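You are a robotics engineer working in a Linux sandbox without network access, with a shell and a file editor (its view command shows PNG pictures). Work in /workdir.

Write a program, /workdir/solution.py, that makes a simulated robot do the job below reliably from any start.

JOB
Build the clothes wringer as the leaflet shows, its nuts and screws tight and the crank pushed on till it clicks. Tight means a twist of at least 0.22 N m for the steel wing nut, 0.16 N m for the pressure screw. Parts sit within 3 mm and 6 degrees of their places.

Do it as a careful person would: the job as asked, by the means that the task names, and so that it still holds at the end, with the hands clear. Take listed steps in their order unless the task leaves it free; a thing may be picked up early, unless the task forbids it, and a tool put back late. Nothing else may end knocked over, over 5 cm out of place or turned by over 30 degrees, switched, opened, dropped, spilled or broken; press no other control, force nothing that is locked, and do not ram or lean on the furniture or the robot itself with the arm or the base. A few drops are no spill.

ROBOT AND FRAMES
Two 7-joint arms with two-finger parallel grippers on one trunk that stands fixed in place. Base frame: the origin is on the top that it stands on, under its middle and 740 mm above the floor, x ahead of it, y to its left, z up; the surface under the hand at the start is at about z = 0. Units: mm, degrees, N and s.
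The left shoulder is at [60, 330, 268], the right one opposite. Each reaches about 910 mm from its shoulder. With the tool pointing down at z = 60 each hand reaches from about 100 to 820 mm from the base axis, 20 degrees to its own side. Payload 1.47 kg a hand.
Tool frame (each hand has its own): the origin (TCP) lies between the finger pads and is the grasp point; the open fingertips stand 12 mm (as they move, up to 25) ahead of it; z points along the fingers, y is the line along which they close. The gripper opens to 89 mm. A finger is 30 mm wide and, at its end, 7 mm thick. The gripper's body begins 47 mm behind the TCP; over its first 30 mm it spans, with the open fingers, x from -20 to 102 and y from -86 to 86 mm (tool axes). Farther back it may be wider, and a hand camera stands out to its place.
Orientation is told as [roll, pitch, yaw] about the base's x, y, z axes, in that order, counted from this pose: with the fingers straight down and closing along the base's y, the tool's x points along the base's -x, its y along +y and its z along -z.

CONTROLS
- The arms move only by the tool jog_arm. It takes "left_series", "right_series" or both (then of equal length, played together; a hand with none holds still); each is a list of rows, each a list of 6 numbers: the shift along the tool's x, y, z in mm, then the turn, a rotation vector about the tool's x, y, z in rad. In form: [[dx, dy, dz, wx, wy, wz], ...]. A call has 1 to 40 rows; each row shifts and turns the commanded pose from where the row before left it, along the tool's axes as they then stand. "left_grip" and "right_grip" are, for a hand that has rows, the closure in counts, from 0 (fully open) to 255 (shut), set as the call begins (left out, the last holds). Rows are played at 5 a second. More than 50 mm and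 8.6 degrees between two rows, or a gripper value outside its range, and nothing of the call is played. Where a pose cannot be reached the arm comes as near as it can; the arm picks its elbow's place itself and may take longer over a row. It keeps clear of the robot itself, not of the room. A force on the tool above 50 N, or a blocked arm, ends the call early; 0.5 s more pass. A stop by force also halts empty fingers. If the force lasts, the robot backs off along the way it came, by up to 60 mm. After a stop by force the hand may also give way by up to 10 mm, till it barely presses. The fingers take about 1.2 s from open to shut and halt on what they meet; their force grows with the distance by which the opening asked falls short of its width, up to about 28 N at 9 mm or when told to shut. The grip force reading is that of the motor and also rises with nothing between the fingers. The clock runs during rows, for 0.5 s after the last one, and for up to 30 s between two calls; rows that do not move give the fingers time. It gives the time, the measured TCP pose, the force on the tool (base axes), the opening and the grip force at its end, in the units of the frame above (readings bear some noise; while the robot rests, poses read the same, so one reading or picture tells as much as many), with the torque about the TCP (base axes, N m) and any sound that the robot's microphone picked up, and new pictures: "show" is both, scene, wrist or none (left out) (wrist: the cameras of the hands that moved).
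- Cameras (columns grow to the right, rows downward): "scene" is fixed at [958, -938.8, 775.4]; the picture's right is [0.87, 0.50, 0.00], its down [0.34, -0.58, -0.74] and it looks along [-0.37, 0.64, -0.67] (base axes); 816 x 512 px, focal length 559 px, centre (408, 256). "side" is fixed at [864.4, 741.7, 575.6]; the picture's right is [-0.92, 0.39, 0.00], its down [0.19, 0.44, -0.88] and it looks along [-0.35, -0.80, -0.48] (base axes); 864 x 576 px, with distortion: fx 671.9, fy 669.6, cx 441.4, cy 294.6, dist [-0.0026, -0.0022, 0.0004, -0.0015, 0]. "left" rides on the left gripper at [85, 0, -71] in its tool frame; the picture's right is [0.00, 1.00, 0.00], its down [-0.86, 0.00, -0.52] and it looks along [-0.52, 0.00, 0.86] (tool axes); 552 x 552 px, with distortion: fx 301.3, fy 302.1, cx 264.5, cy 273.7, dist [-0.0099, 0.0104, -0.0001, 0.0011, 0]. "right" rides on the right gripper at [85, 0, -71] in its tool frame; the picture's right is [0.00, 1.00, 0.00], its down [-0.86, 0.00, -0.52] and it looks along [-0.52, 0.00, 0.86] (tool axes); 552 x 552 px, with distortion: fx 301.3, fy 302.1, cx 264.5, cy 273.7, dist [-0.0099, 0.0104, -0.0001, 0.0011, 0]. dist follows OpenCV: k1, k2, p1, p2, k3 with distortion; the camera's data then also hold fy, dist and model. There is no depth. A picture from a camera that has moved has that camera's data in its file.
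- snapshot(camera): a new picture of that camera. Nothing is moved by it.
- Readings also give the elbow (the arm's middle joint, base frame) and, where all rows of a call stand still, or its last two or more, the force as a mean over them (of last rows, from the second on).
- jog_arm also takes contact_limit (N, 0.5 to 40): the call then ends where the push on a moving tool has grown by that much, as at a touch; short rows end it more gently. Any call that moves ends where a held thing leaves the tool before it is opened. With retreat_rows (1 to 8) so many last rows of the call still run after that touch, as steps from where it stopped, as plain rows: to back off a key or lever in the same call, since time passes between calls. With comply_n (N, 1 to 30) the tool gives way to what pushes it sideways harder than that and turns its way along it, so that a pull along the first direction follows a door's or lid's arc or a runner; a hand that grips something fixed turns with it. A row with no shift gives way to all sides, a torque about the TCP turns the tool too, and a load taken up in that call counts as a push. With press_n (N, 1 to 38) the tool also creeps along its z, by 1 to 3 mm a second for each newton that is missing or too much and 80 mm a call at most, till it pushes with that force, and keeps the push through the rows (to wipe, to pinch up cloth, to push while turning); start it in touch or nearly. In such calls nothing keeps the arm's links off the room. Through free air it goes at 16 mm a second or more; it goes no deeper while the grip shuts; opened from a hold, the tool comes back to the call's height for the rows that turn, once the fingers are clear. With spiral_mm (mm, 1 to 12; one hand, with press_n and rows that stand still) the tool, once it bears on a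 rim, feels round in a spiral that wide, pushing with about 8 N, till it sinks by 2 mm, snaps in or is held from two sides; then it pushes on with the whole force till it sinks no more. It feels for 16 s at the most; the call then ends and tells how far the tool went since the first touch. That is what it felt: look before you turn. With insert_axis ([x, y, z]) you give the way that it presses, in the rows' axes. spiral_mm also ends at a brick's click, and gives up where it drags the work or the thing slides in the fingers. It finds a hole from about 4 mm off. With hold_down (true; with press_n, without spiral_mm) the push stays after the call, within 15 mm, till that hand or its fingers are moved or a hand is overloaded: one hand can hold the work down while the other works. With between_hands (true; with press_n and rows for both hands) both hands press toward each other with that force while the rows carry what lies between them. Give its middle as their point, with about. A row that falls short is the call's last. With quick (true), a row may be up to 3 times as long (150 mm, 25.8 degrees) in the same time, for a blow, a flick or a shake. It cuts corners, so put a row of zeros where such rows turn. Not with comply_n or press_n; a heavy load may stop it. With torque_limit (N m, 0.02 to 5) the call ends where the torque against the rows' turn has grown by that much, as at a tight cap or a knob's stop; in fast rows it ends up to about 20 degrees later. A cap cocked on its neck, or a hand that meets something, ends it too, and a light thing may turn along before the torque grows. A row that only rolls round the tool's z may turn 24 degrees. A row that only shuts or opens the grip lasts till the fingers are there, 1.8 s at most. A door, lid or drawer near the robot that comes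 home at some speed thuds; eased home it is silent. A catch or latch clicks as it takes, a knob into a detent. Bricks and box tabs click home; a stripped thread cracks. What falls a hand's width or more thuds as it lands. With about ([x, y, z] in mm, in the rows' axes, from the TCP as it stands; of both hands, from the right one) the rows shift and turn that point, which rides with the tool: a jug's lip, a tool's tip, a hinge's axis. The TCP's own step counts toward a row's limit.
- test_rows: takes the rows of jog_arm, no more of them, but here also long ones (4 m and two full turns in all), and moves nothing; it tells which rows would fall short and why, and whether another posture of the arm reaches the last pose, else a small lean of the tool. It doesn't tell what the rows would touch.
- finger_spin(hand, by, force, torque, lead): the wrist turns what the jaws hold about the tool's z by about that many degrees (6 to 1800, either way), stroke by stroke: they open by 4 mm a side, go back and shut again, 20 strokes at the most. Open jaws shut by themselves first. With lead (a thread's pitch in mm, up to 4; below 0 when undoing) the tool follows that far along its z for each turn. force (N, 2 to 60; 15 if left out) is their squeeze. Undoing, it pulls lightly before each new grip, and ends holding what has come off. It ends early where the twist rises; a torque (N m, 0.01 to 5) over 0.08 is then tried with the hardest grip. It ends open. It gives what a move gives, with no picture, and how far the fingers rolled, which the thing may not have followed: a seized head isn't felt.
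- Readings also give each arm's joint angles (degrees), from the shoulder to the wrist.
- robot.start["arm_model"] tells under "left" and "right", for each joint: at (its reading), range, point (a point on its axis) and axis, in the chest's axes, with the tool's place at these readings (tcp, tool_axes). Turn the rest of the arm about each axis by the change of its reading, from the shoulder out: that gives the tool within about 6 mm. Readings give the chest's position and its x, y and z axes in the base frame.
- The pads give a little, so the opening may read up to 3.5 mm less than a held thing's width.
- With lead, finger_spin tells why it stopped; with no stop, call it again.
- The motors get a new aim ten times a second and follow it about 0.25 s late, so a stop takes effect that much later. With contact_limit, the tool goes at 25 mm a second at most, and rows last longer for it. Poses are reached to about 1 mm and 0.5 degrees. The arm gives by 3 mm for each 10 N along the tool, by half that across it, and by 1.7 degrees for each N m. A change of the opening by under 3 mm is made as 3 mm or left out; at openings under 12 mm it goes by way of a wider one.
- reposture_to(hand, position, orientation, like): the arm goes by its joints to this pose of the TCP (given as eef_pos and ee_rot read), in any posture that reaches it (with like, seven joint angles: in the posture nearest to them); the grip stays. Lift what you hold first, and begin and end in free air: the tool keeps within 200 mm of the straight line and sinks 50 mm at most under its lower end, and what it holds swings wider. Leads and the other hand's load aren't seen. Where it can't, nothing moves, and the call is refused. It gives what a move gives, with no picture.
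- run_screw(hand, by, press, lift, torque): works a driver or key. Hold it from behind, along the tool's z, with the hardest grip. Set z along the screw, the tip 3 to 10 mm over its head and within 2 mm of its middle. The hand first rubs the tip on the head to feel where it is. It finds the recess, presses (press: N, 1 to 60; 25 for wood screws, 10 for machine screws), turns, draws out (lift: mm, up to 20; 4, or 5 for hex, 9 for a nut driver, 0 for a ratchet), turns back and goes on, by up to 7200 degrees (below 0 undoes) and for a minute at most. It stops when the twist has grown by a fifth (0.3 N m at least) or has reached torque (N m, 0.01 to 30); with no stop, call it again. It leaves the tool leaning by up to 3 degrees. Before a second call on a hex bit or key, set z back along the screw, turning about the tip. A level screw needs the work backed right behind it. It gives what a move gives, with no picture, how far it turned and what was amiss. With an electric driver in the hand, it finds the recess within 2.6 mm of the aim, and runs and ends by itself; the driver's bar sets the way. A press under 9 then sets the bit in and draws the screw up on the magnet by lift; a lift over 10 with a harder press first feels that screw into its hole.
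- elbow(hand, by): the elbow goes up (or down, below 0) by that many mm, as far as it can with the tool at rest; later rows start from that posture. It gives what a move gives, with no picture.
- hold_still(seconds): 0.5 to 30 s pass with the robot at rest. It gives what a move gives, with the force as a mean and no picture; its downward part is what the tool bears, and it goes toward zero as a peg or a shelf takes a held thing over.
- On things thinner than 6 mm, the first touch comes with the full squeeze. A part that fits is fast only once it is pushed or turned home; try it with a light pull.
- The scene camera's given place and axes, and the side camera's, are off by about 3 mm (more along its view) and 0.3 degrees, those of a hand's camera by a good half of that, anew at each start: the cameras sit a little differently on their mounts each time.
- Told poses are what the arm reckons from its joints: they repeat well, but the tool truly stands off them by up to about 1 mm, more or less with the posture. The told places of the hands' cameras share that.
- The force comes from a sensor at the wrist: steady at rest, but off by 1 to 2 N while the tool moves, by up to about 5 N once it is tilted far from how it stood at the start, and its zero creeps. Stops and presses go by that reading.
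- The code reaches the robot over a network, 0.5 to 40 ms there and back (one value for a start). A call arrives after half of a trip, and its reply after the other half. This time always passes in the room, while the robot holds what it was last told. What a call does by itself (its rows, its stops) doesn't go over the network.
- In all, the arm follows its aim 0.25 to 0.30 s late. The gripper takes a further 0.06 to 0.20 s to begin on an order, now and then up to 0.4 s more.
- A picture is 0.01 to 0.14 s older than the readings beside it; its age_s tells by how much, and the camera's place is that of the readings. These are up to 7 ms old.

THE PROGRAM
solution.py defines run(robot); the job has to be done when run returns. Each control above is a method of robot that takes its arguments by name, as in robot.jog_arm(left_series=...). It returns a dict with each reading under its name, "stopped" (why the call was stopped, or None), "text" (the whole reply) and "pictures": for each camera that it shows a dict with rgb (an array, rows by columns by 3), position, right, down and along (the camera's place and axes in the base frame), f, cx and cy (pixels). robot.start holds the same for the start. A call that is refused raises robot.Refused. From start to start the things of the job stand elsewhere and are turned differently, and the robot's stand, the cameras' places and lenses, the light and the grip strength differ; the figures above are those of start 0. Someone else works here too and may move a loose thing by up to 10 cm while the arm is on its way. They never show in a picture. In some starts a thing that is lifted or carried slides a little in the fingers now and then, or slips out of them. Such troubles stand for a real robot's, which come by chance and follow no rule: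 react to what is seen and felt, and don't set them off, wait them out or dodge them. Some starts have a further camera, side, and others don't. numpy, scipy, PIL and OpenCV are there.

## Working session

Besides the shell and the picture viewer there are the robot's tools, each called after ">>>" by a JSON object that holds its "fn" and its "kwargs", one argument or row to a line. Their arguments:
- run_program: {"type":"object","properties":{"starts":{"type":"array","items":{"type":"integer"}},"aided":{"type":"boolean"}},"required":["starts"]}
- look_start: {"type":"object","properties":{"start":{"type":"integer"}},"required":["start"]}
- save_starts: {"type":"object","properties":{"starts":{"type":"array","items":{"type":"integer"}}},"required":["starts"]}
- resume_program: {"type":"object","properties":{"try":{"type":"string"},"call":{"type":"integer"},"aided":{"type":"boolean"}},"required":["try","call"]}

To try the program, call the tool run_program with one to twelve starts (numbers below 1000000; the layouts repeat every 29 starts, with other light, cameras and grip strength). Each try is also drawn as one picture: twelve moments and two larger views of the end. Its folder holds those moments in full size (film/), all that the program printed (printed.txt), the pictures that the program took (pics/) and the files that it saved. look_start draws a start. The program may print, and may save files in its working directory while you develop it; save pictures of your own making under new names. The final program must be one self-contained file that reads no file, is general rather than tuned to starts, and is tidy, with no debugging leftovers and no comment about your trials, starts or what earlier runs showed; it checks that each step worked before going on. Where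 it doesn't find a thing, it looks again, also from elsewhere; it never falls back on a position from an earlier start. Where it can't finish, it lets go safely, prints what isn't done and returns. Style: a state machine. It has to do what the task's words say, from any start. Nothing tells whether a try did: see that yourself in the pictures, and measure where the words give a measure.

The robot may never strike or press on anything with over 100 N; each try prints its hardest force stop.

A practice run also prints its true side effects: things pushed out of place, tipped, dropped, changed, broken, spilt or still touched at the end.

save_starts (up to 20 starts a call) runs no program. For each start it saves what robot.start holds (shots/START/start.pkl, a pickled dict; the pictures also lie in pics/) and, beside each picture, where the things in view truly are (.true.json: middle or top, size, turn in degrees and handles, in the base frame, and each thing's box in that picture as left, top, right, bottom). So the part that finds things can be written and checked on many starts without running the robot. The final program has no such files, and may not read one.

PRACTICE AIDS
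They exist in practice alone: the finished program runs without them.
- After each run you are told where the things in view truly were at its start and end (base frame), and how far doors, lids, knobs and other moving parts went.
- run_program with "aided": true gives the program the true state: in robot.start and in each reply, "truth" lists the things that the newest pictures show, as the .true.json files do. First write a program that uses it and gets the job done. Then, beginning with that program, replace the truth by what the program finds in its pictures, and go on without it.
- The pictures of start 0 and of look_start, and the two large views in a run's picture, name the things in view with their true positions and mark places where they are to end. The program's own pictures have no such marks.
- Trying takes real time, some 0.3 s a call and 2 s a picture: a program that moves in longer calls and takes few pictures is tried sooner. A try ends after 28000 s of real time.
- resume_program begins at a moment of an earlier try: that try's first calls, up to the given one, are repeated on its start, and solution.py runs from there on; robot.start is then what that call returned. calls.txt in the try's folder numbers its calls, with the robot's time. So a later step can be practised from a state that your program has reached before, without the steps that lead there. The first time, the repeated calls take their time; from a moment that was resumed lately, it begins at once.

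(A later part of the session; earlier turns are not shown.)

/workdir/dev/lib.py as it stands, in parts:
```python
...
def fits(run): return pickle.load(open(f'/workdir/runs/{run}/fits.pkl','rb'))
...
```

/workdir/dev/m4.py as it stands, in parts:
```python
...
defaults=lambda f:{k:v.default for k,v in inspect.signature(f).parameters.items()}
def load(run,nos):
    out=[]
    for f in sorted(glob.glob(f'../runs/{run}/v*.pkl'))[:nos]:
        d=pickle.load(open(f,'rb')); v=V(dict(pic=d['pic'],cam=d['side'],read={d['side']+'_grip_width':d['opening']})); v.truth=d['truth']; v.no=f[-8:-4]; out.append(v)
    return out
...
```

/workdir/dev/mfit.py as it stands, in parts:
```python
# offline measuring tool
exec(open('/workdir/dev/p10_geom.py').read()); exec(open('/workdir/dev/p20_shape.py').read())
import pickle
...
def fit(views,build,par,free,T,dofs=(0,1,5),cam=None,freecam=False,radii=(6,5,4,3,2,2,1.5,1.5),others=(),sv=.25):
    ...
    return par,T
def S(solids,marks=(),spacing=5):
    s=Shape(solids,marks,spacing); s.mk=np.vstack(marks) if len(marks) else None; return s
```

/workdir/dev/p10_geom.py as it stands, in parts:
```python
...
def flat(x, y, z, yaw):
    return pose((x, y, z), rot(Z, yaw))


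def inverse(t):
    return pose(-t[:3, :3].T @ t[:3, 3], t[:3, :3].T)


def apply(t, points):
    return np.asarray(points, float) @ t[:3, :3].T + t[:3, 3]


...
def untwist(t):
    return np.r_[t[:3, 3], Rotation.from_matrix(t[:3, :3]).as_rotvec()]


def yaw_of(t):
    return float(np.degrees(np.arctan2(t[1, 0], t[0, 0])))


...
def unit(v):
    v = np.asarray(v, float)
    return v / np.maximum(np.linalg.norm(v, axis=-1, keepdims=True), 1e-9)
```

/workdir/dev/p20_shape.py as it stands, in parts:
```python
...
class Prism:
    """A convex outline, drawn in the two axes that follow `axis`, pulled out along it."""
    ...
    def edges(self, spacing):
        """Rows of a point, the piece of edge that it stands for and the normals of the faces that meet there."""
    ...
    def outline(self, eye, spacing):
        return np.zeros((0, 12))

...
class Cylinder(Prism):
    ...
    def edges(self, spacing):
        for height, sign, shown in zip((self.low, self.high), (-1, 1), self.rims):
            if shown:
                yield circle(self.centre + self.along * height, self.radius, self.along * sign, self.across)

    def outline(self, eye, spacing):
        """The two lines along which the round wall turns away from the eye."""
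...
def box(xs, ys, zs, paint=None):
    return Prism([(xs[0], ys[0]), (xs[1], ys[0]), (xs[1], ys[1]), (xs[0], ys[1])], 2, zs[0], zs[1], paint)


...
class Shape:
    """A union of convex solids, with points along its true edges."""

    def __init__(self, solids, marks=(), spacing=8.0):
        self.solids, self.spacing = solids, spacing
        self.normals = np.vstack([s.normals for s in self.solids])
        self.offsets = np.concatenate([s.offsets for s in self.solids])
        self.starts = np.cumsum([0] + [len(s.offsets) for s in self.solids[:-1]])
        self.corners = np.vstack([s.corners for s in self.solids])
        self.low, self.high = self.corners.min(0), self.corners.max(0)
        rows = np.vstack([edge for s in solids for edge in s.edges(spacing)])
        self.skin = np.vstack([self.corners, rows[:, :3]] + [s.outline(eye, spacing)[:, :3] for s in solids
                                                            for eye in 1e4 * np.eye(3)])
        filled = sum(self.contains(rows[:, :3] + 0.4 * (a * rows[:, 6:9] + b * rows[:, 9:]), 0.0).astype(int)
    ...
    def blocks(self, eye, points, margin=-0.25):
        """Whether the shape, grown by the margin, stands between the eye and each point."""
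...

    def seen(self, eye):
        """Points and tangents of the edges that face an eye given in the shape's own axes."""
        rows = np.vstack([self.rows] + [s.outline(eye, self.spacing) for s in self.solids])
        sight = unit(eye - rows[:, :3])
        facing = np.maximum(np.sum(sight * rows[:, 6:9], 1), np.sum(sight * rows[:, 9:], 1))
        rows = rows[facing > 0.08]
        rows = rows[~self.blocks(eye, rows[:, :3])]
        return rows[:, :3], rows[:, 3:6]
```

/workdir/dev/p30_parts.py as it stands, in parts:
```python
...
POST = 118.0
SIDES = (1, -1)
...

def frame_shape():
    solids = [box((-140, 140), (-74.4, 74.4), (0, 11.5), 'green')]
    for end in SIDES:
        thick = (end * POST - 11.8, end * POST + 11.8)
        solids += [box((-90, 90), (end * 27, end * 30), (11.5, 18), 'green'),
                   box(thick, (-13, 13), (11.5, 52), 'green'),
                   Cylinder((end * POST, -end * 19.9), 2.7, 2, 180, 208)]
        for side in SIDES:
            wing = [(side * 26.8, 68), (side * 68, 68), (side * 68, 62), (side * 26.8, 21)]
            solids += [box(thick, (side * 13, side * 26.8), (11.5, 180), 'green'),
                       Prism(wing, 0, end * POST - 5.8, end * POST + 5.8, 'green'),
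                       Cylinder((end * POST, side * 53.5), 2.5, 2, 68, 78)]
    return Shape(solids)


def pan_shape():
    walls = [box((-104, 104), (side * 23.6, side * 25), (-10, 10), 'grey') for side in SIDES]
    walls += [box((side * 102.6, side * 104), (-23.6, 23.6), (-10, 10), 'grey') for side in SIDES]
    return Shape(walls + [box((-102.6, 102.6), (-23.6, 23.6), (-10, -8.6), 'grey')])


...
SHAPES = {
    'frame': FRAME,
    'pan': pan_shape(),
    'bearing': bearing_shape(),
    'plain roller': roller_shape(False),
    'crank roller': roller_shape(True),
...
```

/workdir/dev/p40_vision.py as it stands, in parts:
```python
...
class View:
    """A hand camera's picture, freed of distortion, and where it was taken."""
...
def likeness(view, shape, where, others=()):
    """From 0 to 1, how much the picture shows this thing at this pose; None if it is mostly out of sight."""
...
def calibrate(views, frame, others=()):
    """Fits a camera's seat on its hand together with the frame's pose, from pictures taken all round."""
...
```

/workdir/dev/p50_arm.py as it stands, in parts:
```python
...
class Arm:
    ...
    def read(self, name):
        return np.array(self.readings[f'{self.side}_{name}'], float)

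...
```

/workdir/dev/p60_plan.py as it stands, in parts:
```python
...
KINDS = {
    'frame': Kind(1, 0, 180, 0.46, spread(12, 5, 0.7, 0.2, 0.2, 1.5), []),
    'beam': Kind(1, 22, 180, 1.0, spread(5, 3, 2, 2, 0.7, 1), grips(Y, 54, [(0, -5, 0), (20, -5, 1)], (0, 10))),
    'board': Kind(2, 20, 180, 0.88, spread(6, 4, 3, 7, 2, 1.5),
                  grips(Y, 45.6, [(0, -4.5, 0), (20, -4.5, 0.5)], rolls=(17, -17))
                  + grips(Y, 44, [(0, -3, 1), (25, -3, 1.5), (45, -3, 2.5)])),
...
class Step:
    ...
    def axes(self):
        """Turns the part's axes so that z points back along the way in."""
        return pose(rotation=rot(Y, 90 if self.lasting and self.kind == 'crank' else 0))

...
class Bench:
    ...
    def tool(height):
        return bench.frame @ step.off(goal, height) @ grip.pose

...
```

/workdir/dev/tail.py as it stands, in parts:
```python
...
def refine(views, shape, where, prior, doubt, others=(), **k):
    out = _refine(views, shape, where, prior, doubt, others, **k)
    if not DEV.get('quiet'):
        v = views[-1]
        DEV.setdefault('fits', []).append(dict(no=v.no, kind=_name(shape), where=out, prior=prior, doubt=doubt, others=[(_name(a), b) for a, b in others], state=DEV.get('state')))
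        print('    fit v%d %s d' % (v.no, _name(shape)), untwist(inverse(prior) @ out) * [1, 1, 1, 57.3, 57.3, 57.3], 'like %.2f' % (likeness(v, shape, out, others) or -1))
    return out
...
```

View /workdir/pics/m.png

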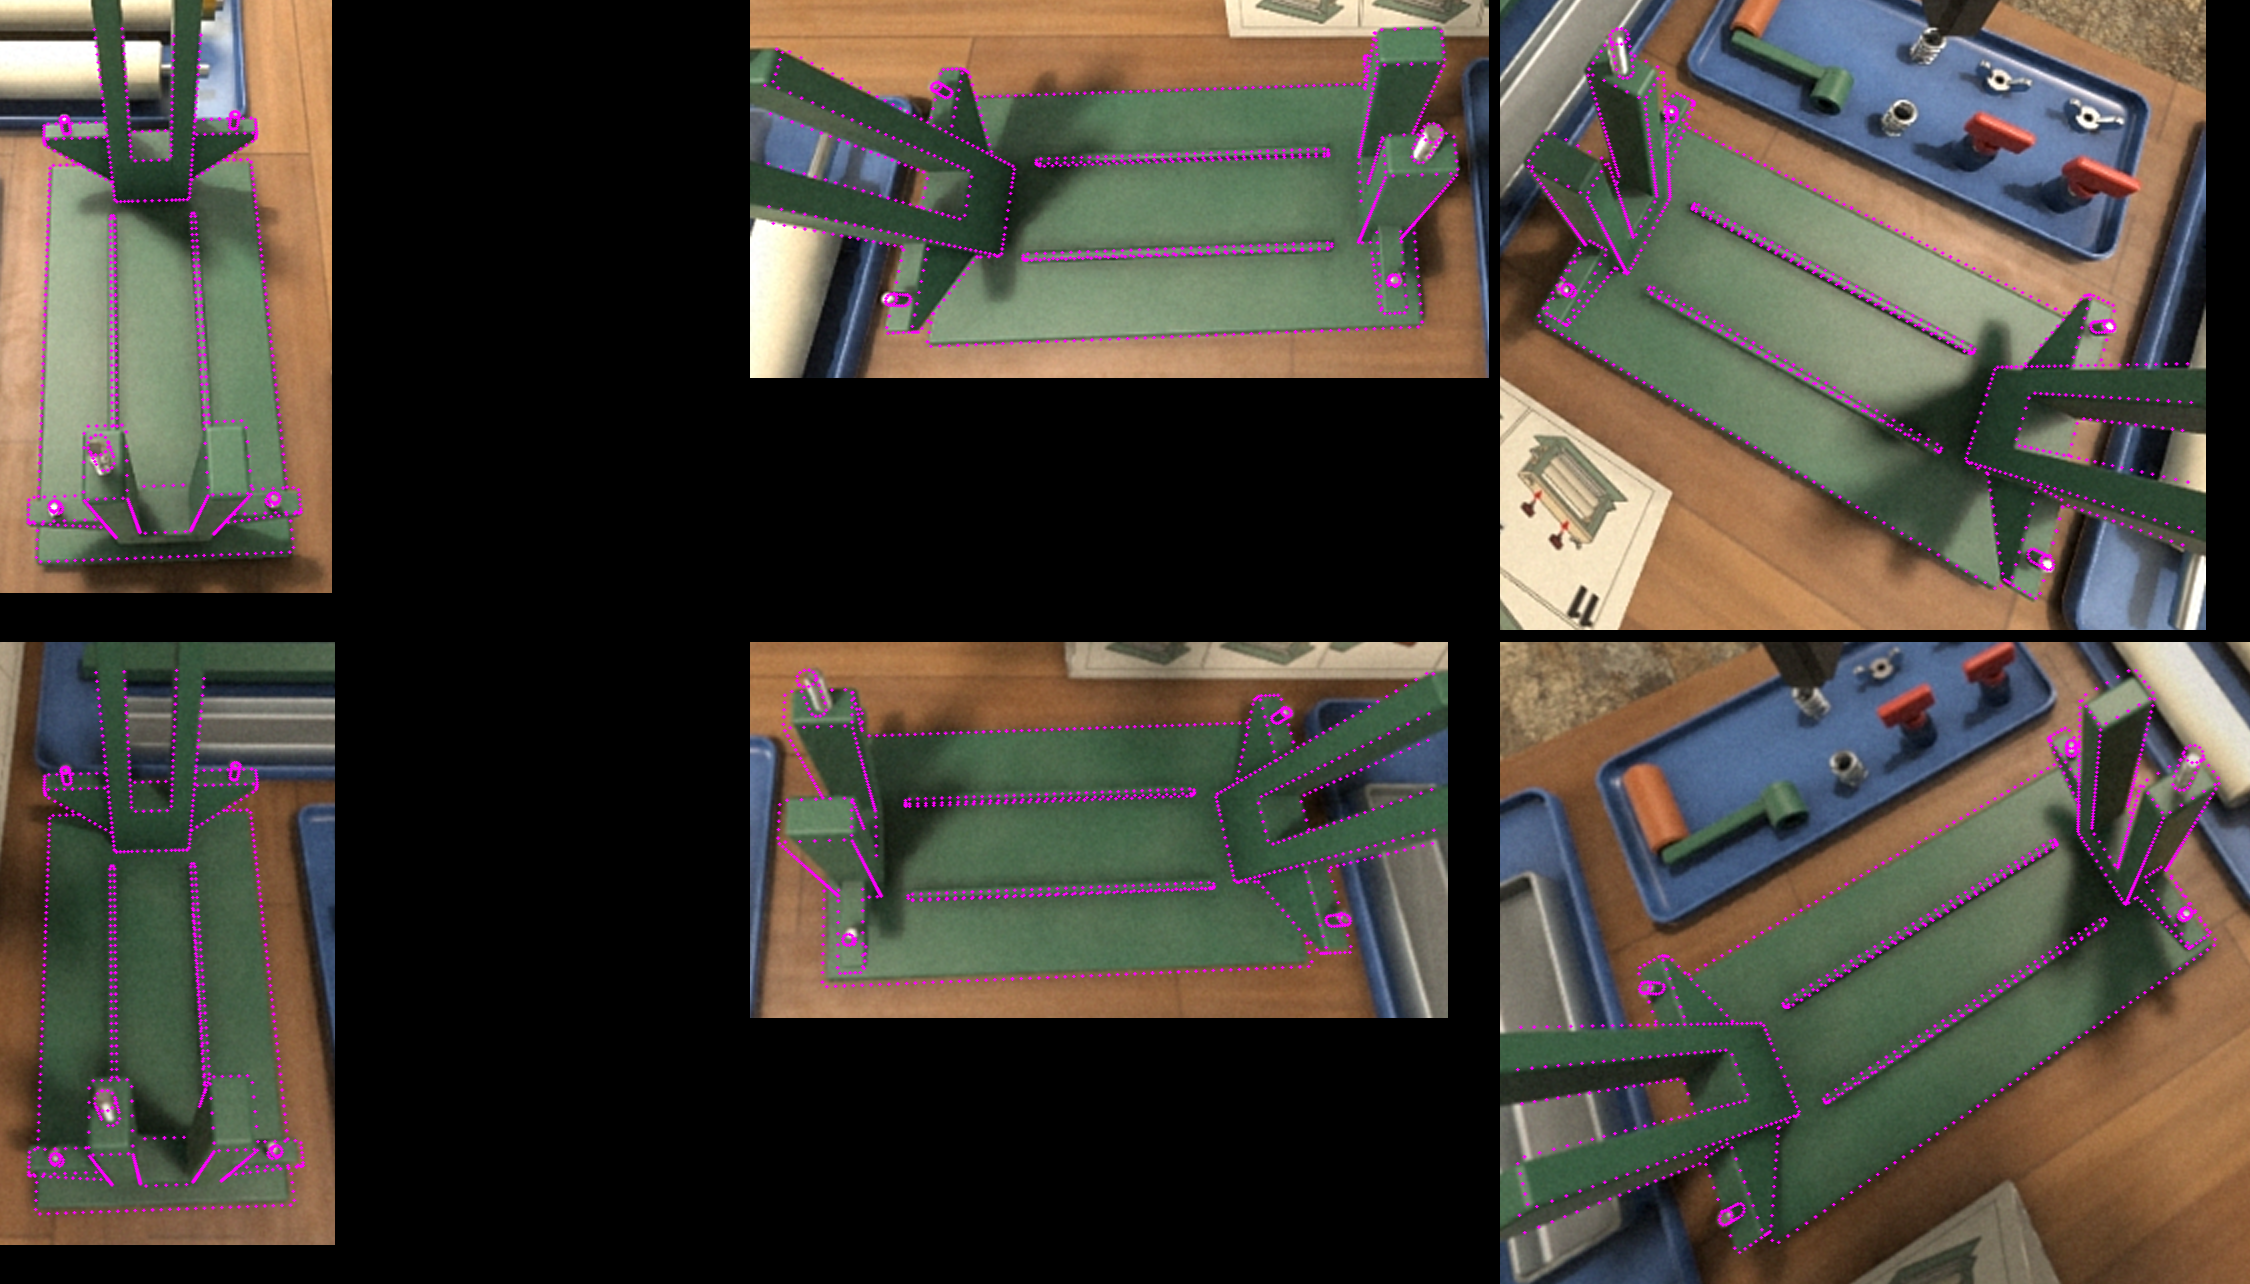

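```bash
cd /workdir/dev; cat > m5.py <<'E'
from m4 import *
import io,contextlib
free='pt sl lo top floor wy wz wt we wb piny pinz sy sr sz px bx by'.split()
out=[]
for s in (0,1,7,8,14,15,16,23):
    VS=load(f'011_start{s}',10); t=[t for t in VS[0].truth if t['name']=='wringer frame'][0]; T=flat(*t['centre'][:2],0,t['yaw'])
    vs=[VS[i] for i in (1,2,3,5,6,7)]; cam={h:np.zeros(6) for h in('left','right')}
    with contextlib.redirect_stdout(io.StringIO()):
        par,T=fit(vs,frame,defaults(frame),[],T,cam=cam,freecam=True,radii=(6,5,4,3))
        par,T=fit(vs,frame,par,free,T,cam=cam,freecam=True,radii=(3,2.5,2,2,1.5,1.5))
    out.append([par[k] for k in free]); print(s,T[:2,3]-t['centre'][:2],round(yaw_of(T)-t['yaw'],2),cam['left']*[1,1,1,57,57,57],cam['right']*[1,1,1,57,57,57],flush=True)
out=np.array(out)
for k,m,sd in zip(free,out.mean(0),out.std(0)): print(f'{k} {m:.2f}±{sd:.2f}',end='; ')
E
time python m5.py
```

```text
0 [-0.03  0.  ] -0.57 [ 0.86  0.2   4.6  -0.07 -0.11  0.36] [-0.71  0.45  3.26 -0.1  -0.03  0.18]
1 [-0.45  0.14] -0.05 [ 0.29  0.25  3.26  0.13 -0.04  0.11] [-1.33 -1.6   1.98 -0.16 -0.03  0.  ]
7 [-0.92  1.04] -0.24 [-0.34 -0.24  5.6   0.05 -0.08  0.15] [ 1.68  0.   -0.02  0.04 -0.25 -0.05]
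8 [0.17 0.45] -0.23 [ 0.78  0.23  6.89  0.13 -0.25  0.24] [ 0.62  0.6   2.33 -0.05 -0.15  0.34]
14 [0.28 0.29] 0.11 [-0.72 -0.52  7.61  0.02  0.07 -0.26] [ 0.58  0.21  2.66 -0.01 -0.17 -0.06]
15 [ 0.36 -0.9 ] -0.21 [ 1.92 -0.1   2.38  0.06  0.03 -0.24] [-0.85 -0.61  2.18  0.19 -0.02 -0.22]
16 [-0.62  0.4 ] -0.48 [ 0.74 -0.21  2.87 -0.14 -0.11  0.03] [-0.55 -1.58  1.09  0.1  -0.13 -0.03]
23 [0.5  0.12] -0.68 [ 0.6  -2.28  5.5  -0.03 -0.2   0.22] [ 1.44 -2.02  2.37  0.08 -0.06  0.24]
pt 11.32±0.07; sl 13.38±0.05; lo 26.33±0.06; top 182.78±0.23; floor 55.77±0.66; wy 67.16±0.17; wz 71.50±0.16; wt 5.69±0.05; we 64.99±0.27; wb 26.33±0.28; piny 52.71±0.13; pinz 82.06±0.18; sy 19.77±0.13; sr 2.70±0.10; sz 206.55±0.57; px 117.19±0.22; bx 138.73±0.51; by 74.21±0.18; 
real	0m38.294s
user	1m7.416s
sys	0m0.208s
```

```bash
cd /workdir/dev; python - <<'E'
s=open('p20_shape.py').read()
s=s.replace('''    """A union of convex solids, with points along its true edges."""

    def __init__(self, solids, marks=(), spacing=8.0):
        self.solids, self.spacing = solids, spacing
''','''    """A union of convex solids, with points along its true edges, which may be rounded."""

    def __init__(self, solids, marks=(), spacing=8.0, rounding=0.0):
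        self.solids, self.spacing, self.rounding = solids, spacing, rounding
''')
old=s[s.index('    def seen(self, eye):'):]
new='''    def seen(self, eye):
        """Points and tangents of the edges that face an eye given in the shape's own axes."""
        rows = np.vstack([self.rows] + [s.outline(eye, self.spacing) for s in self.solids])
        points, tangents, first, second = np.split(rows, 4, axis=1)
        sight, middle = unit(eye - points), first + second
        facing = np.c_[np.sum(sight * first, 1), np.sum(sight * second, 1)]
        grazed = unit(np.cross(tangents, sight))
        grazed *= np.sign(np.sum(grazed * middle, 1, keepdims=True))
        inset = np.where(facing.min(1, keepdims=True) > 0.2, unit(middle), grazed)
        inset -= middle / (1 + np.sum(first * second, 1, keepdims=True))
        inset[(np.arange(len(rows)) >= len(self.rows)) | np.all(first == second, 1)] = 0
        shown = facing.max(1) > 0.08
        shown[shown] = ~self.blocks(eye, points[shown])
        return (points + self.rounding * inset)[shown], tangents[shown]
'''
s=s.replace(old,new); open('p20_shape.py','w').write(s)
s=open('mfit.py').read()
s=s.replace("def S(solids,marks=(),spacing=5):\n    s=Shape(solids,marks,spacing)","RND=[0.]\ndef S(solids,marks=(),spacing=5):\n    s=Shape(solids,marks,spacing,RND[0])"); open('mfit.py','w').write(s)
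E
cat > m5.py <<'E'
from m4 import *
import io,contextlib
RND[0]=float(sys.argv[1])
free='pt sl lo top floor wy wz wt we wb piny pinz sy sr sz bx by bz rl ri ro rz'.split()
out=[];cams=[];errs=[]
for s in (0,1,7,8,14,15,16,23):
    VS=load(f'011_start{s}',10); t=[t for t in VS[0].truth if t['name']=='wringer frame'][0]; T=flat(*t['centre'][:2],0,t['yaw'])
    vs=[VS[i] for i in (1,2,3,5,6,7)]; cam={h:np.zeros(6) for h in('left','right')}
    with contextlib.redirect_stdout(io.StringIO()) as f:
        par,T=fit(vs,frame,defaults(frame),[],T,cam=cam,freecam=True,radii=(6,5,4,3))
        par,T=fit(vs,frame,par,free,T,cam=cam,freecam=True,radii=(3,2.5,2,2,1.5,1.5))
    out.append([par[k] for k in free]); cams.append(np.r_[cam['left'],cam['right']]*([1,1,1,57,57,57]*2)); errs.append(float(f.getvalue().split()[-1]))
out=np.array(out); print('r',RND,'res',np.mean(errs).round(3),'cam',np.mean(cams,0),np.std(cams,0))
for k,m,sd in zip(free,out.mean(0),out.std(0)): print(f'{k} {m:.2f}',end='; ')
print()
E
export OMP_NUM_THREADS=1 OPENBLAS_NUM_THREADS=1; (python m5.py 0 > /tmp/a0; python m5.py 1.5 >/tmp/a1) & (python m5.py 1.0 >/tmp/a2; python m5.py 2.2 > /tmp/a3); wait; cat /tmp/a0 /tmp/a2 /tmp/a1 /tmp/a3
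```

```text
r [0.0] res 0.324 cam [ 0.48  0.48  1.77  0.08 -0.08  0.08  0.18  0.09 -1.09  0.05 -0.12  0.04] [0.76 0.73 1.12 0.1  0.1  0.21 1.09 0.95 0.9  0.1  0.08 0.18]
pt 11.39; sl 13.46; lo 26.53; top 184.39; floor 56.46; wy 67.62; wz 72.34; wt 5.71; we 65.80; wb 26.78; piny 53.07; pinz 82.97; sy 19.90; sr 2.72; sz 208.24; bx 139.66; by 74.62; bz 12.60; rl 90.04; ri 27.47; ro 30.56; rz 17.53; 
r [1.0] res 0.331 cam [ 0.45  0.7   0.99  0.07 -0.08  0.07  0.17  0.43 -1.86  0.05 -0.11  0.03] [0.77 0.82 1.2  0.1  0.1  0.21 1.18 1.04 0.87 0.09 0.09 0.17]
pt 11.65; sl 13.30; lo 26.70; top 185.43; floor 57.62; wy 67.80; wz 73.41; wt 5.91; we 66.63; wb 27.18; piny 53.06; pinz 83.99; sy 19.93; sr 2.80; sz 209.65; bx 139.77; by 74.63; bz 14.27; rl 90.23; ri 27.53; ro 30.44; rz 17.43; 
r [1.5] res 0.336 cam [ 0.44  0.65  0.77  0.04 -0.07  0.06  0.08  0.47 -2.11  0.03 -0.1   0.04] [0.78 0.79 1.12 0.09 0.1  0.22 1.2  1.14 0.98 0.09 0.1  0.17]
pt 11.78; sl 13.21; lo 26.79; top 185.74; floor 58.00; wy 67.88; wz 73.73; wt 6.01; we 66.88; wb 27.16; piny 53.08; pinz 84.15; sy 19.96; sr 2.85; sz 210.10; bx 139.80; by 74.72; bz 14.61; rl 90.21; ri 27.86; ro 30.26; rz 15.99; 
r [2.2] res 0.335 cam [ 0.45  0.36  1.1   0.01 -0.07  0.08 -0.1   0.32 -1.83  0.03 -0.08  0.07] [0.79 0.7  1.26 0.09 0.1  0.22 1.18 1.15 0.82 0.09 0.09 0.17]
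pt 11.94; sl 13.06; lo 26.92; top 185.52; floor 57.75; wy 68.00; wz 73.50; wt 6.16; we 66.54; wb 26.49; piny 53.13; pinz 83.50; sy 19.93; sr 2.96; sz 209.93; bx 139.86; by 74.88; bz 14.33; rl 89.82; ri 27.93; ro 30.24; rz 14.09; 
```

```bash
cd /workdir/dev; python - <<'E'
s=open('p30_parts.py').read()
a=s.index('def frame_shape'); b=s.index('def pan_shape')
s=s[:a]+'''def frame_shape():
    solids = [box((-140, 140), (-75, 75), (0, 12), 'green')]
    for end in SIDES:
        thick = (end * POST - 12, end * POST + 12)
        solids += [box((-90, 90), (end * 27, end * 31), (12, 16), 'green'),
                   box(thick, (-13, 13), (12, 56), 'green'),
                   Cylinder((end * POST, -end * 20), 3, 2, 184, 208)]
        for side in SIDES:
            wing = [(side * 27, 72), (side * 68, 72), (side * 68, 65), (side * 27, 25)]
            solids += [box(thick, (side * 13, side * 27), (12, 184), 'green'),
                       Prism(wing, 0, end * POST - 6, end * POST + 6, 'green'),
                       Cylinder((end * POST, side * 53), 2.5, 2, 72, 82)]
    return Shape(solids, rounding=1.8)


'''+s[b:]
open('p30_parts.py','w').write(s)
E
cat > ev1.py <<'E'
from lib import *
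import sys
NM={'drip pan':'pan','brass bearing':'bearing','saddle block':'saddle','coil spring':'spring','pressure bar':'bar','top beam':'beam','steel wing nut':'nut','pressure screw':'screw','feed board':'board','wringer frame':'frame'}
def raw(f): return pickle.load(open(f,'rb'))
def calib(run):
    fs=sorted(glob.glob(f'/workdir/runs/{run}/v*.pkl')); ds=[raw(f) for f in fs[:10]]
    t=[t for t in ds[0]['truth'] if t['name']=='wringer frame'][0]; T0=flat(*t['centre'][:2],0,t['yaw']); out={}
    for side,idx in(('left',(1,2,3)),('right',(5,6,7))):
        vs=[View(ds[i]['pic'],ds[i]['opening'],np.eye(4)) for i in idx]
        out[side]=calibrate(vs,T0)
    return out,T0
if __name__=='__main__':
  C={}
  for s in (0,1,7,8,14,15,16,22,23):
    run=f'011_start{s}'; c,T0=calib(run); C[run]=c
    print(s,*[f"{h[0]} {untwist(c[h][0])*[1,1,1,57,57,57]} fr {(untwist(inverse(T0)@c[h][1])*[1,1,1,57,57,57])}" for h in c])
  pickle.dump(C,open('/tmp/cal.pkl','wb'))
E
python ev1.py
```

```text
0 l [0.19 0.9  2.28 0.01 0.05 0.02] fr [ 0.3  -0.34  0.15  0.09 -0.05 -0.21] r [-0.96  1.29  0.98  0.02  0.02  0.03] fr [ 0.24  0.24 -0.01  0.   -0.08 -0.39]
1 l [0.03 0.53 0.64 0.17 0.03 0.01] fr [ 0.47  0.06  0.02 -0.04  0.03  0.08] r [-1.18 -0.63 -0.42 -0.02 -0.07  0.  ] fr [-0.06  0.36  0.01 -0.03 -0.04 -0.06]
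7 l [-0.54  0.24  2.8   0.1  -0.03  0.  ] fr [ 1.24  0.65  0.25  0.04 -0.08 -0.09] r [ 1.11  0.56 -2.15  0.13 -0.13 -0.08] fr [ 1.46  0.91 -0.25 -0.03 -0.07 -0.15]
8 l [ 0.33  0.58  3.33  0.14 -0.09 -0.04] fr [ 0.1  -1.36  0.27 -0.13  0.03  0.13] r [ 0.05  1.08 -0.56 -0.   -0.   -0.  ] fr [ 0.79  0.34 -0.14 -0.06  0.02  0.16]
14 l [-0.48  0.25  4.27  0.09 -0.02  0.  ] fr [-0.36  0.17  0.38 -0.02 -0.01 -0.17] r [ 0.36  0.92 -0.21  0.06 -0.14 -0.06] fr [ 1.08 -0.43 -0.09 -0.01 -0.05  0.14]
15 l [ 1.73  0.42  0.28  0.14  0.03 -0.03] fr [ 0.84 -0.08  0.    0.01 -0.1  -0.42] r [-1.2  -1.01  0.14  0.06  0.05  0.05] fr [ 0.78  0.2   0.09 -0.19 -0.01 -0.44]
16 l [ 0.48  0.44  0.83 -0.03 -0.05 -0.03] fr [ 0.93  0.04  0.04 -0.08 -0.06 -0.38] r [-0.54 -0.99 -0.58  0.19 -0.12 -0.03] fr [ 0.36  0.78  0.02  0.11 -0.04 -0.41]
22 l [-0.67 -0.64  0.29 -0.01  0.02  0.03] fr [ 0.61 -0.92  0.08 -0.1  -0.08  0.37] r [ 1.3   0.51 -1.87  0.12 -0.09 -0.06] fr [ 0.29  0.82 -0.22 -0.06 -0.04  0.66]
23 l [ 0.43 -1.89  2.73 -0.06 -0.13 -0.06] fr [-0.28  0.5   0.4  -0.22 -0.05 -0.28] r [ 0.52 -1.69  0.42  0.07  0.14  0.04] fr [-0.06 -0.08  0.17 -0.05  0.04 -0.48]
```

```bash
cd /workdir/dev; cat > ev2.py <<'E'
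from ev1 import *
C=pickle.load(open('/tmp/cal.pkl','rb')); R={}
for a in sys.argv[1:]:
    k,r=a.split('='); 
    for kk in SHAPES:
        if k in kk or (k=='all' and kk!='frame'): SHAPES[kk].rounding=float(r)
for run in C:
    F=[f for f in fits(run) if f['state'][0]=='approach']
    for f0,f1 in zip(F,F[1:]):
        if f0['kind']!=f1['kind'] or f1['no']-f0['no']!=2: continue
        ds=[raw(f'/workdir/runs/{run}/v{f["no"]:04d}.pkl') for f in (f0,f1)]
        vs=[View(d['pic'],d['opening'],C[run][0][d['side']][0]) for d in ds]; k=f1['kind']; sh=SHAPES[k]
        c=[t for d in ds for t in d['truth'] if NM.get(t['name'],t['name'])==k]
        if not c: continue
        t=min(c,key=lambda t:np.linalg.norm(np.array(t['centre'])-f1['where'][:3,3]))
        oth=[(SHAPES[a],b) for a,b in f1['others']]; db=KINDS[k].doubt.copy(); db[2]=5
        w=refine(vs,sh,f1['where'],f1['where'],db,oth,reaches=(4,3,2.5,2,1.5,1.5))
        e=apply(w,(sh.low+sh.high)/2)-t['centre']
        if np.abs(e[:2]).max()>10: continue
        e=np.r_[e[:2]@vs[1].tool[:2,:2],e[2]]
        R.setdefault(k,[]).append(np.r_[e,likeness(vs[1],sh,w,oth) or 0])
for k in R: print(f'{k:13s}',len(R[k]),np.mean(R[k],0),np.std(R[k],0))
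E
export OMP_NUM_THREADS=1 OPENBLAS_NUM_THREADS=1; python ev2.py all=0 >/tmp/a0 & python ev2.py all=1.5 > /tmp/a1; wait; cat /tmp/a0; echo; cat /tmp/a1
```

```text
Traceback (most recent call last):
  File "/workdir/dev/ev2.py", line 12, in <module>
    vs=[View(d['pic'],d['opening'],C[run][0][d['side']][0]) for d in ds]; k=f1['kind']; sh=SHAPES[k]
                                   ~~~~~~^^^
KeyError: 0
Traceback (most recent call last):
  File "/workdir/dev/ev2.py", line 12, in <module>
    vs=[View(d['pic'],d['opening'],C[run][0][d['side']][0]) for d in ds]; k=f1['kind']; sh=SHAPES[k]
                                   ~~~~~~^^^
KeyError: 0
```

```bash
cd /workdir/dev; sed -i "s/C\[run\]\[0\]\[d/C[run][d/" ev2.py; export OMP_NUM_THREADS=1 OPENBLAS_NUM_THREADS=1; python ev2.py all=0 >/tmp/a0 & python ev2.py all=1.5 > /tmp/a1; wait; cat /tmp/a0; echo; cat /tmp/a1
```

```text
pan           2 [0.23 0.08 0.05 0.52] [0.25 0.26 0.17 0.  ]
bearing       4 [-1.01  0.08 -1.76  0.39] [0.27 0.38 0.75 0.05]
plain roller  2 [ 2.03 -0.29  0.84  0.69] [0.27 0.11 0.03 0.01]
crank roller  2 [-0.57 -0.37  0.66  0.76] [0.08 0.02 0.05 0.02]
saddle        2 [-0.92  0.58 -0.07  0.7 ] [0.27 0.75 0.17 0.04]
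spring        1 [-3.47  0.49 -5.15  0.59] [0. 0. 0. 0.]
beam          4 [0.49 0.31 0.97 0.93] [0.68 0.28 0.67 0.05]
nut           1 [0.39 0.35 0.46 0.52] [0. 0. 0. 0.]
screw         1 [-1.13  0.55 -1.57  0.44] [0. 0. 0. 0.]
board         1 [ 0.14 -0.56 -0.02  0.9 ] [0. 0. 0. 0.]

pan           2 [ 1.43 -0.14  0.82  0.5 ] [0.15 0.25 0.17 0.01]
bearing       4 [-0.14  0.1  -0.1   0.39] [0.3  0.37 0.53 0.06]
plain roller  2 [ 1.13 -0.3   0.88  0.69] [0.25 0.12 0.05 0.01]
crank roller  2 [-0.57 -0.37  0.8   0.81] [0.05 0.02 0.12 0.01]
saddle        2 [-0.3   0.52  0.64  0.66] [0.05 0.73 0.33 0.03]
spring        1 [-2.54  0.56 -3.17  0.56] [0. 0. 0. 0.]
beam          4 [0.72 0.32 2.15 0.81] [0.85 0.28 0.71 0.1 ]
nut           1 [0.73 0.37 1.12 0.53] [0. 0. 0. 0.]
screw         1 [-0.08  0.57  0.22  0.47] [0. 0. 0. 0.]
board         1 [ 0.05 -0.5   1.    0.84] [0. 0. 0. 0.]
```

```bash
cd /workdir/runs; F='leant on|CONTACT'; grep -vE "$F" 011_start1/log.txt | cut -c1-150 | sed -n '/approach: drip/,$p' | head -36; echo ....; grep -vE "$F" 011_start7/log.txt | cut -c1-150 | sed -n '/approach: crank roller/,$p' | head -26; echo ....;  grep -vE "$F" 011_start0/log.txt | cut -c1-150 | sed -n '/approach: right spring/,$p' | head -22
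```

```text
[25 t=62 r=202] approach: drip pan ('right', array([-22.  ,   0.  ,  25.58]), 1.0, 64.0, 0.0, True, 0)
    fit v27 pan d [-1.37 -1.13 -0.25 -0.06  0.3  -0.53] like 0.59
    fit v29 pan d [-1.09 -1.37 -0.06 -0.65  0.32 -0.55] like 0.53
    TRUTH pan in frame [222.5 -67.6  12.6] yaw -180.0 tilt 0 minus mine [ 0.1 -0.1  1.1] frame err [ 0.2 -0.4] 87.0
[29 t=71 r=232] take: drip pan 
[32 t=77 r=253] carry: drip pan (50.1, array([ 0.2 ,  0.1 , -1.3 ,  0.  ,  0.06, -0.02]))
    fit v34 pan d [-0.84  0.03 -1.47  0.   -0.31  0.02] like 0.50
    fit v34 pan d [-5.02 -0.22 -5.81  0.54  0.2   0.27] like 0.61
    fit v34 frame d [-0.52 -0.76  0.27  0.01  0.04  0.04] like 0.43
    fit v36 pan d [-0.27  0.03  0.27  0.   -0.18  0.07] like 0.65
    fit v36 pan d [-0.55 -0.05  0.06 -0.22 -0.07  0.01] like 0.66
[36 t=84 r=279] insert: drip pan 
    down stop 161.9 [ 0.38 -0.05  0.26] [-0.08  0.29  0.14] [-0.03 -0.01  0.  ]
    down stop 160.3 [0.01 0.33 0.26] [-0.07  0.09  0.04] [ 0.   -0.02 -0.  ]
    down stop 159.4 [-0.48  1.03  0.06] [-0.17 -0.02  0.04] [ 0.01 -0.02 -0.  ]
    down stop 158.6 [-0.79  0.31  0.06] [-0.08  0.19  0.24] [ 0.   -0.05 -0.  ]
    down stop 156.8 [-0.47  0.04  0.47] [-0.16 -0.12  0.04] [ 0.01 -0.02 -0.  ]
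    down stop 155.2 [-0.04  1.12 -0.56] [-0.09  0.29 -0.26] [-0.03 -0.    0.  ]
    down stop 153.3 [-0.72 -0.04 -0.35] [-0.07 -0.01 -0.06] [ 0.01 -0.01 -0.  ]
    down stop 150.1 [ 0.24 -0.06  0.88] [-0.06 -0.11  0.04] [ 0.03 -0.01 -0.01]
    down stop 147.7 [-0.92  0.71 -0.35] [-0.08  0.29  0.24] [-0.02 -0.06 -0.  ]
    down stop 147.1 [ 0.07 -0.01 -0.15] [-0.28  0.18 -0.06] [-0.02 -0.04 -0.  ]
    down stop 145.9 [-0.24  0.32  0.88] [-0.17 -0.02 -0.06] [ 0.01 -0.02 -0.01]
    down stop 144.8 [-0.2   0.24  0.26] [-0.15 -0.32 -0.06] [ 0.05 -0.03 -0.  ]
    down stop 143.2 [ 0.23 -0.24  0.26] [-0.17 -0.02 -0.06] [ 0.01 -0.02 -0.  ]
    down stop 141.9 [ 0.39 -0.53  0.26] [-0.17  0.08 -0.06] [-0.01 -0.02 -0.  ]
    down stop 140.9 [-0.91  0.48  0.47] [-0.07  0.09  0.04] [-0.01 -0.01  0.  ]
    down stop 139.3 [ 0.83 -0.32  0.47] [-0.06 -0.11 -0.26] [ 0.03 -0.01 -0.01]
    down stop 136.6 [-0.13  0.73  0.47] [-0.26 -0.12 -0.26] [ 0.02 -0.05 -0.01]
    down stop 135.2 [0.42 0.71 0.47] [-0.07 -0.01 -0.26] [ 0.   -0.02 -0.  ]
    down stop 133.4 [-0.61 -0.57  0.68] [-0.17  0.08 -0.06] [ 0.   -0.03 -0.  ]
    down stop 133.2 [ 0.17 -0.39 -0.15] [-0.48  0.16  0.34] [ 0.03 -0.11  0.03]
    down stop 131.8 [1.2  1.1  0.06] [-0.28  0.18  0.34] [ 0.02 -0.08  0.02]
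    down stop 129.6 [0.25 0.01 0.47] [-0.07  0.09 -0.06] [ 0.   -0.02 -0.01]
    down stop 127.1 [-0.12  0.44  0.47] [-0.06 -0.11 -0.06] [ 0.02 -0.01 -0.  ]
    down stop 125.7 [-0.1   0.86  0.26] [-0.17 -0.02 -0.16] [ 0.01 -0.03 -0.  ]
....
[116 t=203 r=802] approach: crank roller ('right', array([22.  ,  0.  , 14.85]), 0.0, 54.0, 0.0, True, 0)
    fit v120 crank roller d [-0.65  0.18  1.31 -0.   -0.19  0.1 ] like 0.76
    fit v122 crank roller d [-0.48  0.16  1.7  -0.    0.04  0.14] like 0.69
    TRUTH crank roller in frame [-291.5  -86.7   24. ] yaw 89.0 tilt 90 minus mine [14.3 -0.8  1.3] frame err [ 0.2 -0.8] 91.7
[122 t=212 r=829] take: crank roller 
[125 t=217 r=849] carry: crank roller (39.6, array([-0.3 ,  0.1 , -5.7 , -0.03, -0.16,  0.  ]))
    fit v127 crank roller d [ 0.34  0.17 -0.55  0.   -0.17  0.05] like 0.37
    fit v127 crank roller d [ 0.32  0.19 -1.01 -0.    0.02 -0.04] like 0.42
    fit v127 frame d [ 0.06 -0.08  0.19 -0.06  0.04  0.04] like 0.55
    fit v129 crank roller d [ 0.29  0.14 -0.8  -0.   -0.38 -0.  ] like 0.49
    fit v129 crank roller d [ 0.13  0.1  -1.41 -0.   -0.15 -0.15] like 0.51
    fit v129 frame d [ 0.13  0.69 -0.41  0.1   0.05 -0.02] like 0.30
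[129 t=224 r=876] insert: crank roller 
    down stop 4.4 [-0.41 -0.03 -0.13] [-0.33 -0.06  0.07] [ 0.02  0.07 -0.01]
    down stop 3.8 [-0.1  -0.28  0.08] [0.28 0.32 0.77] [-0.03  0.11 -0.02]
    down stop 4.6 [ 0.16  0.02 -0.34] [-0.14 -0.37  0.37] [-0.06 -0.09  0.29]
    down stop 3.9 [-0.3  -0.13 -0.54] [ 0.53 -1.19  0.17] [-0.02  0.04  0.26]
    down stop 3.7 [-0.58 -0.05 -0.54] [ 0.72 -1.79  0.47] [0.01 0.15 0.27]
    down stop 2.9 [-0.35  0.21 -0.12] [-0.09 -2.07  1.07] [0.   0.1  0.29]
    down stop 3.7 [-0.37  0.07 -0.32] [-0.5  -2.36  0.57] [-0.02  0.11  0.36]
    down stop 4.0 [-0.31  0.31 -0.12] [-1.01 -2.74  0.26] [0.01 0.08 0.38]
    down stop 3.5 [-0.16  0.32 -0.12] [-0.82 -2.95  0.56] [0.01 0.18 0.41]
    down stop 3.4 [-0.18  0.71  0.09] [-0.81 -2.55  0.77] [-0.03  0.2   0.41]
    down stop 4.8 [-0.09  0.66  0.09] [ 0.03 -4.67 -0.64] [-0.07 -0.17  0.59]
    down stop 4.9 [-0.09  0.63  0.09] [ 0.33 -4.58 -0.74] [-0.05 -0.12  0.64]
    down stop 5.0 [-0.1   0.32 -0.12] [ 0.01 -1.97 -0.73] [-0.01 -0.04  0.27]
....
[187 t=356 r=1339] approach: right spring ('right', array([ 0.  ,  0.  , 42.46]), 0.0, 31.5, 31.0, True, 0)
    fit v189 spring d [-0.12 -0.62 -0.77 -0.69  0.15  0.  ] like 0.53
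    fit v191 spring d [-0.22 -0.8  -0.98 -1.29  0.27  0.  ] like 0.43
    TRUTH spring in frame [  -2.8 -143.3   14.1] yaw 88.0 tilt 0 minus mine [ 1.8  0.7 13.4] frame err [0.2 0.2] 93.6
[191 t=366 r=1363] take: right spring 
[194 t=371 r=1377] carry: right spring (17.6, array([-0.8 , -0.5 , -0.8 ,  0.07, -0.1 ,  0.  ]))
    fit v196 spring d [-0.09  0.43 -0.35  0.05  0.08 -0.  ] like 0.50
    fit v196 spring d [-6.07 -0.04 -7.9   1.13 -1.39  0.  ] like 0.60
    fit v196 frame d [ 0.15 -0.23  0.   -0.05 -0.05 -0.09] like 0.53
    fit v198 spring d [-0.02 -0.01 -0.13  0.05 -0.13  0.  ] like 0.61
    fit v198 spring d [-1.45 -0.07 -2.79  0.52 -4.46  0.  ] like 0.61
    fit v198 frame d [ 0.05 -0.33  0.26 -0.07 -0.04 -0.04] like 0.53
[198 t=376 r=1395] insert: right spring 
    down stop 40.5 [ 0.62 -0.53 -0.16] [-0.44 -0.09  0.47] [ 0.02 -0.04 -0.  ]
    down stop 40.2 [-0.18 -0.38 -0.16] [-0.02  0.28  0.57] [-0.06  0.    0.  ]
    down stop 40.2 [-0.58 -0.46 -0.16] [-0.02  0.28  0.87] [-0.05  0.    0.01]
    down stop 40.0 [ 0.02 -0.39 -0.16] [-0.04  0.08 -0.03] [ 0.03  0.01 -0.  ]
    down stop 40.0 [ 0.34 -0.21 -0.16] [-0.35 -0.2   0.47] [ 0.05 -0.01 -0.  ]
    down stop 40.0 [ 0.25 -0.01 -0.16] [-0.36 -0.4   0.27] [ 0.05 -0.03 -0.  ]
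    down stop 40.0 [-0.25  0.12 -0.16] [-0.26 -0.3  -0.13] [ 0.04 -0.02 -0.  ]
    down stop 40.1 [-0.05  0.11 -0.16] [-0.33  0.2   0.17] [-0.04 -0.03  0.01]
    down stop 40.1 [ 0.05  0.1  -0.16] [-0.13  0.09  0.17] [-0.02  0.01  0.  ]
```

```bash
cd /workdir/runs; F='leant on|CONTACT'; for s in 14 15 16 8; do echo == $s; grep -vE "$F" 011_start$s/log.txt | cut -c1-130 | sed -n '/carry: top beam/,/check: top beam/p' | awk '/down/{n++; if(n<5 || ($3<27 && m++<3)) print; next} NR<9{print}' | head -15; done; echo == 22;  grep -vE "$F" 011_start22/log.txt | cut -c1-150 | sed -n '/approach: near/,$p' | head -34
```

```text
== 14
[32 t=75 r=250] carry: top beam (54.1, array([-0.7 , -0.4 , -1.7 ,  0.05, -0.1 , -0.01]))
    fit v34 beam d [-0.35 -0.   -1.27 -0.02  0.35  0.04] like 0.80
    fit v34 beam d [-0.53  0.01 -1.32 -0.94  0.33  0.05] like 0.81
    fit v36 beam d [ 0.04 -0.03 -0.    0.01  0.    0.  ] like 0.82
    fit v36 beam d [ 0.05 -0.03 -0.    0.31  0.    0.  ] like 0.81
[36 t=81 r=280] insert: top beam 
    down stop 1.6 [-0.02 -0.64 -0.04] [0.05 0.1  1.8 ] [-0.1  -0.01 -0.04]
[38 t=87 r=300] let_go: top beam 
== 15
[32 t=75 r=244] carry: top beam (53.9, array([ 0.2 ,  0.2 , -1.8 , -0.02,  0.06, -0.01]))
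    fit v34 beam d [-0.92 -0.67 -0.29  0.   -0.27 -0.26] like 0.79
    fit v34 beam d [-0.92 -0.64 -0.3   0.51 -0.25 -0.29] like 0.79
    fit v36 beam d [-0.03  0.   -0.06  0.01  0.03 -0.01] like 0.80
    fit v36 beam d [ 0.31 -0.    0.09  0.09  0.14 -0.01] like 0.81
[36 t=81 r=272] insert: top beam 
    down stop 3.2 [-0.22  0.07  0.04] [-0.08 -0.47  0.06] [ 0.02  0.02 -0.06]
    down stop 3.2 [-0.18  0.03  0.  ] [ 0.06 -0.19 -0.04] [ 0.    0.01 -0.05]
    down stop 3.4 [-0.17  0.13  0.  ] [ 0.06 -0.9  -0.34] [ 0.01  0.02 -0.06]
    down stop 3.7 [-0.18  0.03  0.  ] [-0.08 -0.47 -0.14] [ 0.01 -0.   -0.06]
    down stop 4.5 [-0.28 -0.03 -0.07] [-0.2  -4.39 -1.15] [-0.04  0.01 -0.02]
    down stop 4.8 [ 0.13 -0.05  0.07] [-0.2  -4.39 -1.15] [-0.03  0.01  0.01]
    down stop 4.5 [ 0.01 -0.01  0.  ] [-0.37 -4.17 -1.05] [-0.02 -0.01  0.01]
== 16
[32 t=78 r=265] carry: top beam (54.0, array([ 0.1 , -0.3 , -1.9 ,  0.04,  0.01,  0.01]))
   #33 jog_arm  ['hardest press of base, trunk or arm so far: 38 N']
    fit v34 beam d [ 0.95  0.15 -0.68  0.06  1.74 -0.23] like 0.36
    fit v34 beam d [ 1.16 -0.63 -5.52  0.89  0.2  -0.16] like 0.86
    fit v34 frame d [ 0.12 -0.79 -0.07 -0.07  0.    0.09] like 0.43
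   #35 jog_arm  ['hardest press of base, trunk or arm so far: 38 N']
    fit v36 beam d [-0.18 -0.02 -0.05  0.01 -0.08 -0.01] like 0.89
    fit v36 beam d [-0.38 -0.01 -0.14  0.02 -0.15 -0.01] like 0.88
    down stop 25.0 [-0.07  0.09  0.71] [-1.03  0.2  -0.48] [-0.03 -0.05 -0.01]
    down stop 3.6 [-0.65  0.04 -0.6 ] [-0.14  0.07  0.22] [-0.02 -0.02 -0.01]
    down stop 3.3 [-0.31 -0.02 -0.08] [-0.16 -0.53 -0.08] [ 0.01 -0.04 -0.06]
    down stop 3.5 [-0.08 -0.64  0.43] [-0.26 -0.82  1.82] [ 0.05  0.24 -0.06]
    down stop 3.8 [ 0.03 -0.34  0.15] [-0.59 -1.61 -0.18] [-0.03  0.   -0.22]
    down stop 3.9 [ 0.15  0.01 -0.16] [-0.31 -5.42 -1.37] [-0.05 -0.02 -0.25]
    down stop 3.7 [ 0.04  0.08 -0.15] [ 0.94 -4.06 -0.68] [-0.03  0.01 -0.29]
== 8
[33 t=79 r=263] carry: top beam (53.9, array([ 0.  ,  0.1 , -1.9 ,  0.01, -0.02, -0.01]))
    fit v35 beam d [-0.32  0.12 -0.41 -0.04  0.46  0.1 ] like 0.86
    fit v35 beam d [-0.44  0.11 -0.43  0.66  0.44  0.08] like 0.87
    fit v37 beam d [-0.04 -0.01 -0.04 -0.03  0.04  0.  ] like 0.88
    fit v37 beam d [-0.63 -0.02 -0.17 -0.04 -0.07  0.01] like 0.86
[37 t=86 r=290] insert: top beam 
    down stop 4.4 [ 0.67 -0.02  0.29] [0.17 0.01 0.  ] [-0.01  0.01 -0.  ]
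    down stop 4.4 [ 0.28 -0.34  0.08] [ 0.75  0.44 -0.3 ] [-0.02 -0.03 -0.07]
    down stop 4.9 [ 0.35 -0.44 -0.12] [ 2.48 -0.08 -0.79] [-0.03 -0.09 -0.05]
    down stop 5.2 [ 0.33 -0.14  0.08] [ 2.87  0.04 -0.69] [-0.03 -0.08 -0.06]
    down stop 5.2 [ 0.28 -0.23 -0.11] [ 4.47  2.12 -1.69] [0.03 0.04 0.  ]
    down stop 5.6 [ 0.24 -0.28 -0.12] [ 4.75  2.54 -1.99] [ 0.08  0.09 -0.21]
    down stop 5.9 [ 0.27 -0.32 -0.12] [ 0.98 -0.25 -0.5 ] [-0.01 -0.04  0.  ]
== 22
[25 t=61 r=200] approach: near feed board ('left', array([ 0.  ,  5.47, 17.88]), 0.0, 59.6, 0.0, True, 18)
    fit v28 board d [ 1.28 -0.06  1.04 -0.22  0.98 -0.29] like 1.00
   #29 jog_arm  ['hardest press of base, trunk or arm so far: 41 N']
    fit v30 board d [ 1.25 -0.11  0.47  0.7   0.65 -0.15] like 0.87
    TRUTH board in frame [444.1 -70.7  21.3] yaw 175.0 tilt 0 minus mine [ 0.7 -0.8  0.9] frame err [ 0.6 -0.5] 83.6
[30 t=72 r=232] take: near feed board 
   #31 jog_arm  ['hardest press of base, trunk or arm so far: 41 N']
   #32 jog_arm  ['hardest press of base, trunk or arm so far: 41 N']
   #33 jog_arm  ['hardest press of base, trunk or arm so far: 41 N']
[33 t=77 r=251] carry: near feed board (45.3, array([ 0.1 ,  0.4 , -1.2 , -0.05,  0.02,  0.01]))
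   #34 jog_arm  ['hardest press of base, trunk or arm so far: 41 N']
    fit v35 board d [ 0.   -0.41 -1.94  0.2  -0.34  0.13] like 0.76
    fit v35 board d [-0.   -0.46 -2.04  0.24 -0.26  0.1 ] like 0.77
   #36 jog_arm  ['hardest press of base, trunk or arm so far: 41 N']
    fit v37 board d [ 0.   -0.01 -0.05  0.01  0.01 -0.02] like 0.81
    fit v37 board d [ 0.   -0.01 -0.06  0.01  0.   -0.01] like 0.81
[37 t=84 r=279] insert: near feed board 
   #38 jog_arm  ['hardest press of base, trunk or arm so far: 41 N']
    down stop 5.9 [-0.09 -1.07 -0.06] [-0.21  0.1   1.38] [-0.05 -0.05  0.04]
   #40 jog_arm  ['hardest press of base, trunk or arm so far: 41 N']
    down stop 6.4 [-0.44  0.1  -0.06] [-0.51 -0.83  1.18] [-0.02 -0.04  0.01]
   #42 jog_arm  ['hardest press of base, trunk or arm so far: 41 N']
    down stop 6.5 [0.47 0.71 0.  ] [ 0.01 -0.04  1.23] [-0.01  0.12  0.02]
   #44 jog_arm  ['hardest press of base, trunk or arm so far: 41 N']
    down stop 6.1 [ 0.82 -1.15  0.92] [-0.41  0.14  1.18] [-0.07 -0.04  0.02]
   #46 jog_arm  ['hardest press of base, trunk or arm so far: 41 N']
    down stop 6.5 [-0.91  1.43  0.  ] [-0.65  0.65  0.82] [-0.09  0.06  0.02]
   #48 jog_arm  ['hardest press of base, trunk or arm so far: 41 N']
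    down stop 6.6 [1.17 0.76 0.  ] [-0.07 -0.24  1.16] [-0.01 -0.02  0.05]
   #50 jog_arm  ['hardest press of base, trunk or arm so far: 41 N']
    down stop 6.1 [-2.28 -0.63 -0.26] [ 0.23 -0.24  1.27] [-0.04  0.01  0.  ]
   #52 jog_arm  ['hardest press of base, trunk or arm so far: 41 N']
    down stop 6.3 [ 2.17 -0.68 -1.04] [-0.26 -0.07  0.59] [0.   0.05 0.03]
    down stop 6.3 [ 2.86  0.35 -1.04] [-0.14  0.33  1.66] [-0.01  0.01  0.03]
```

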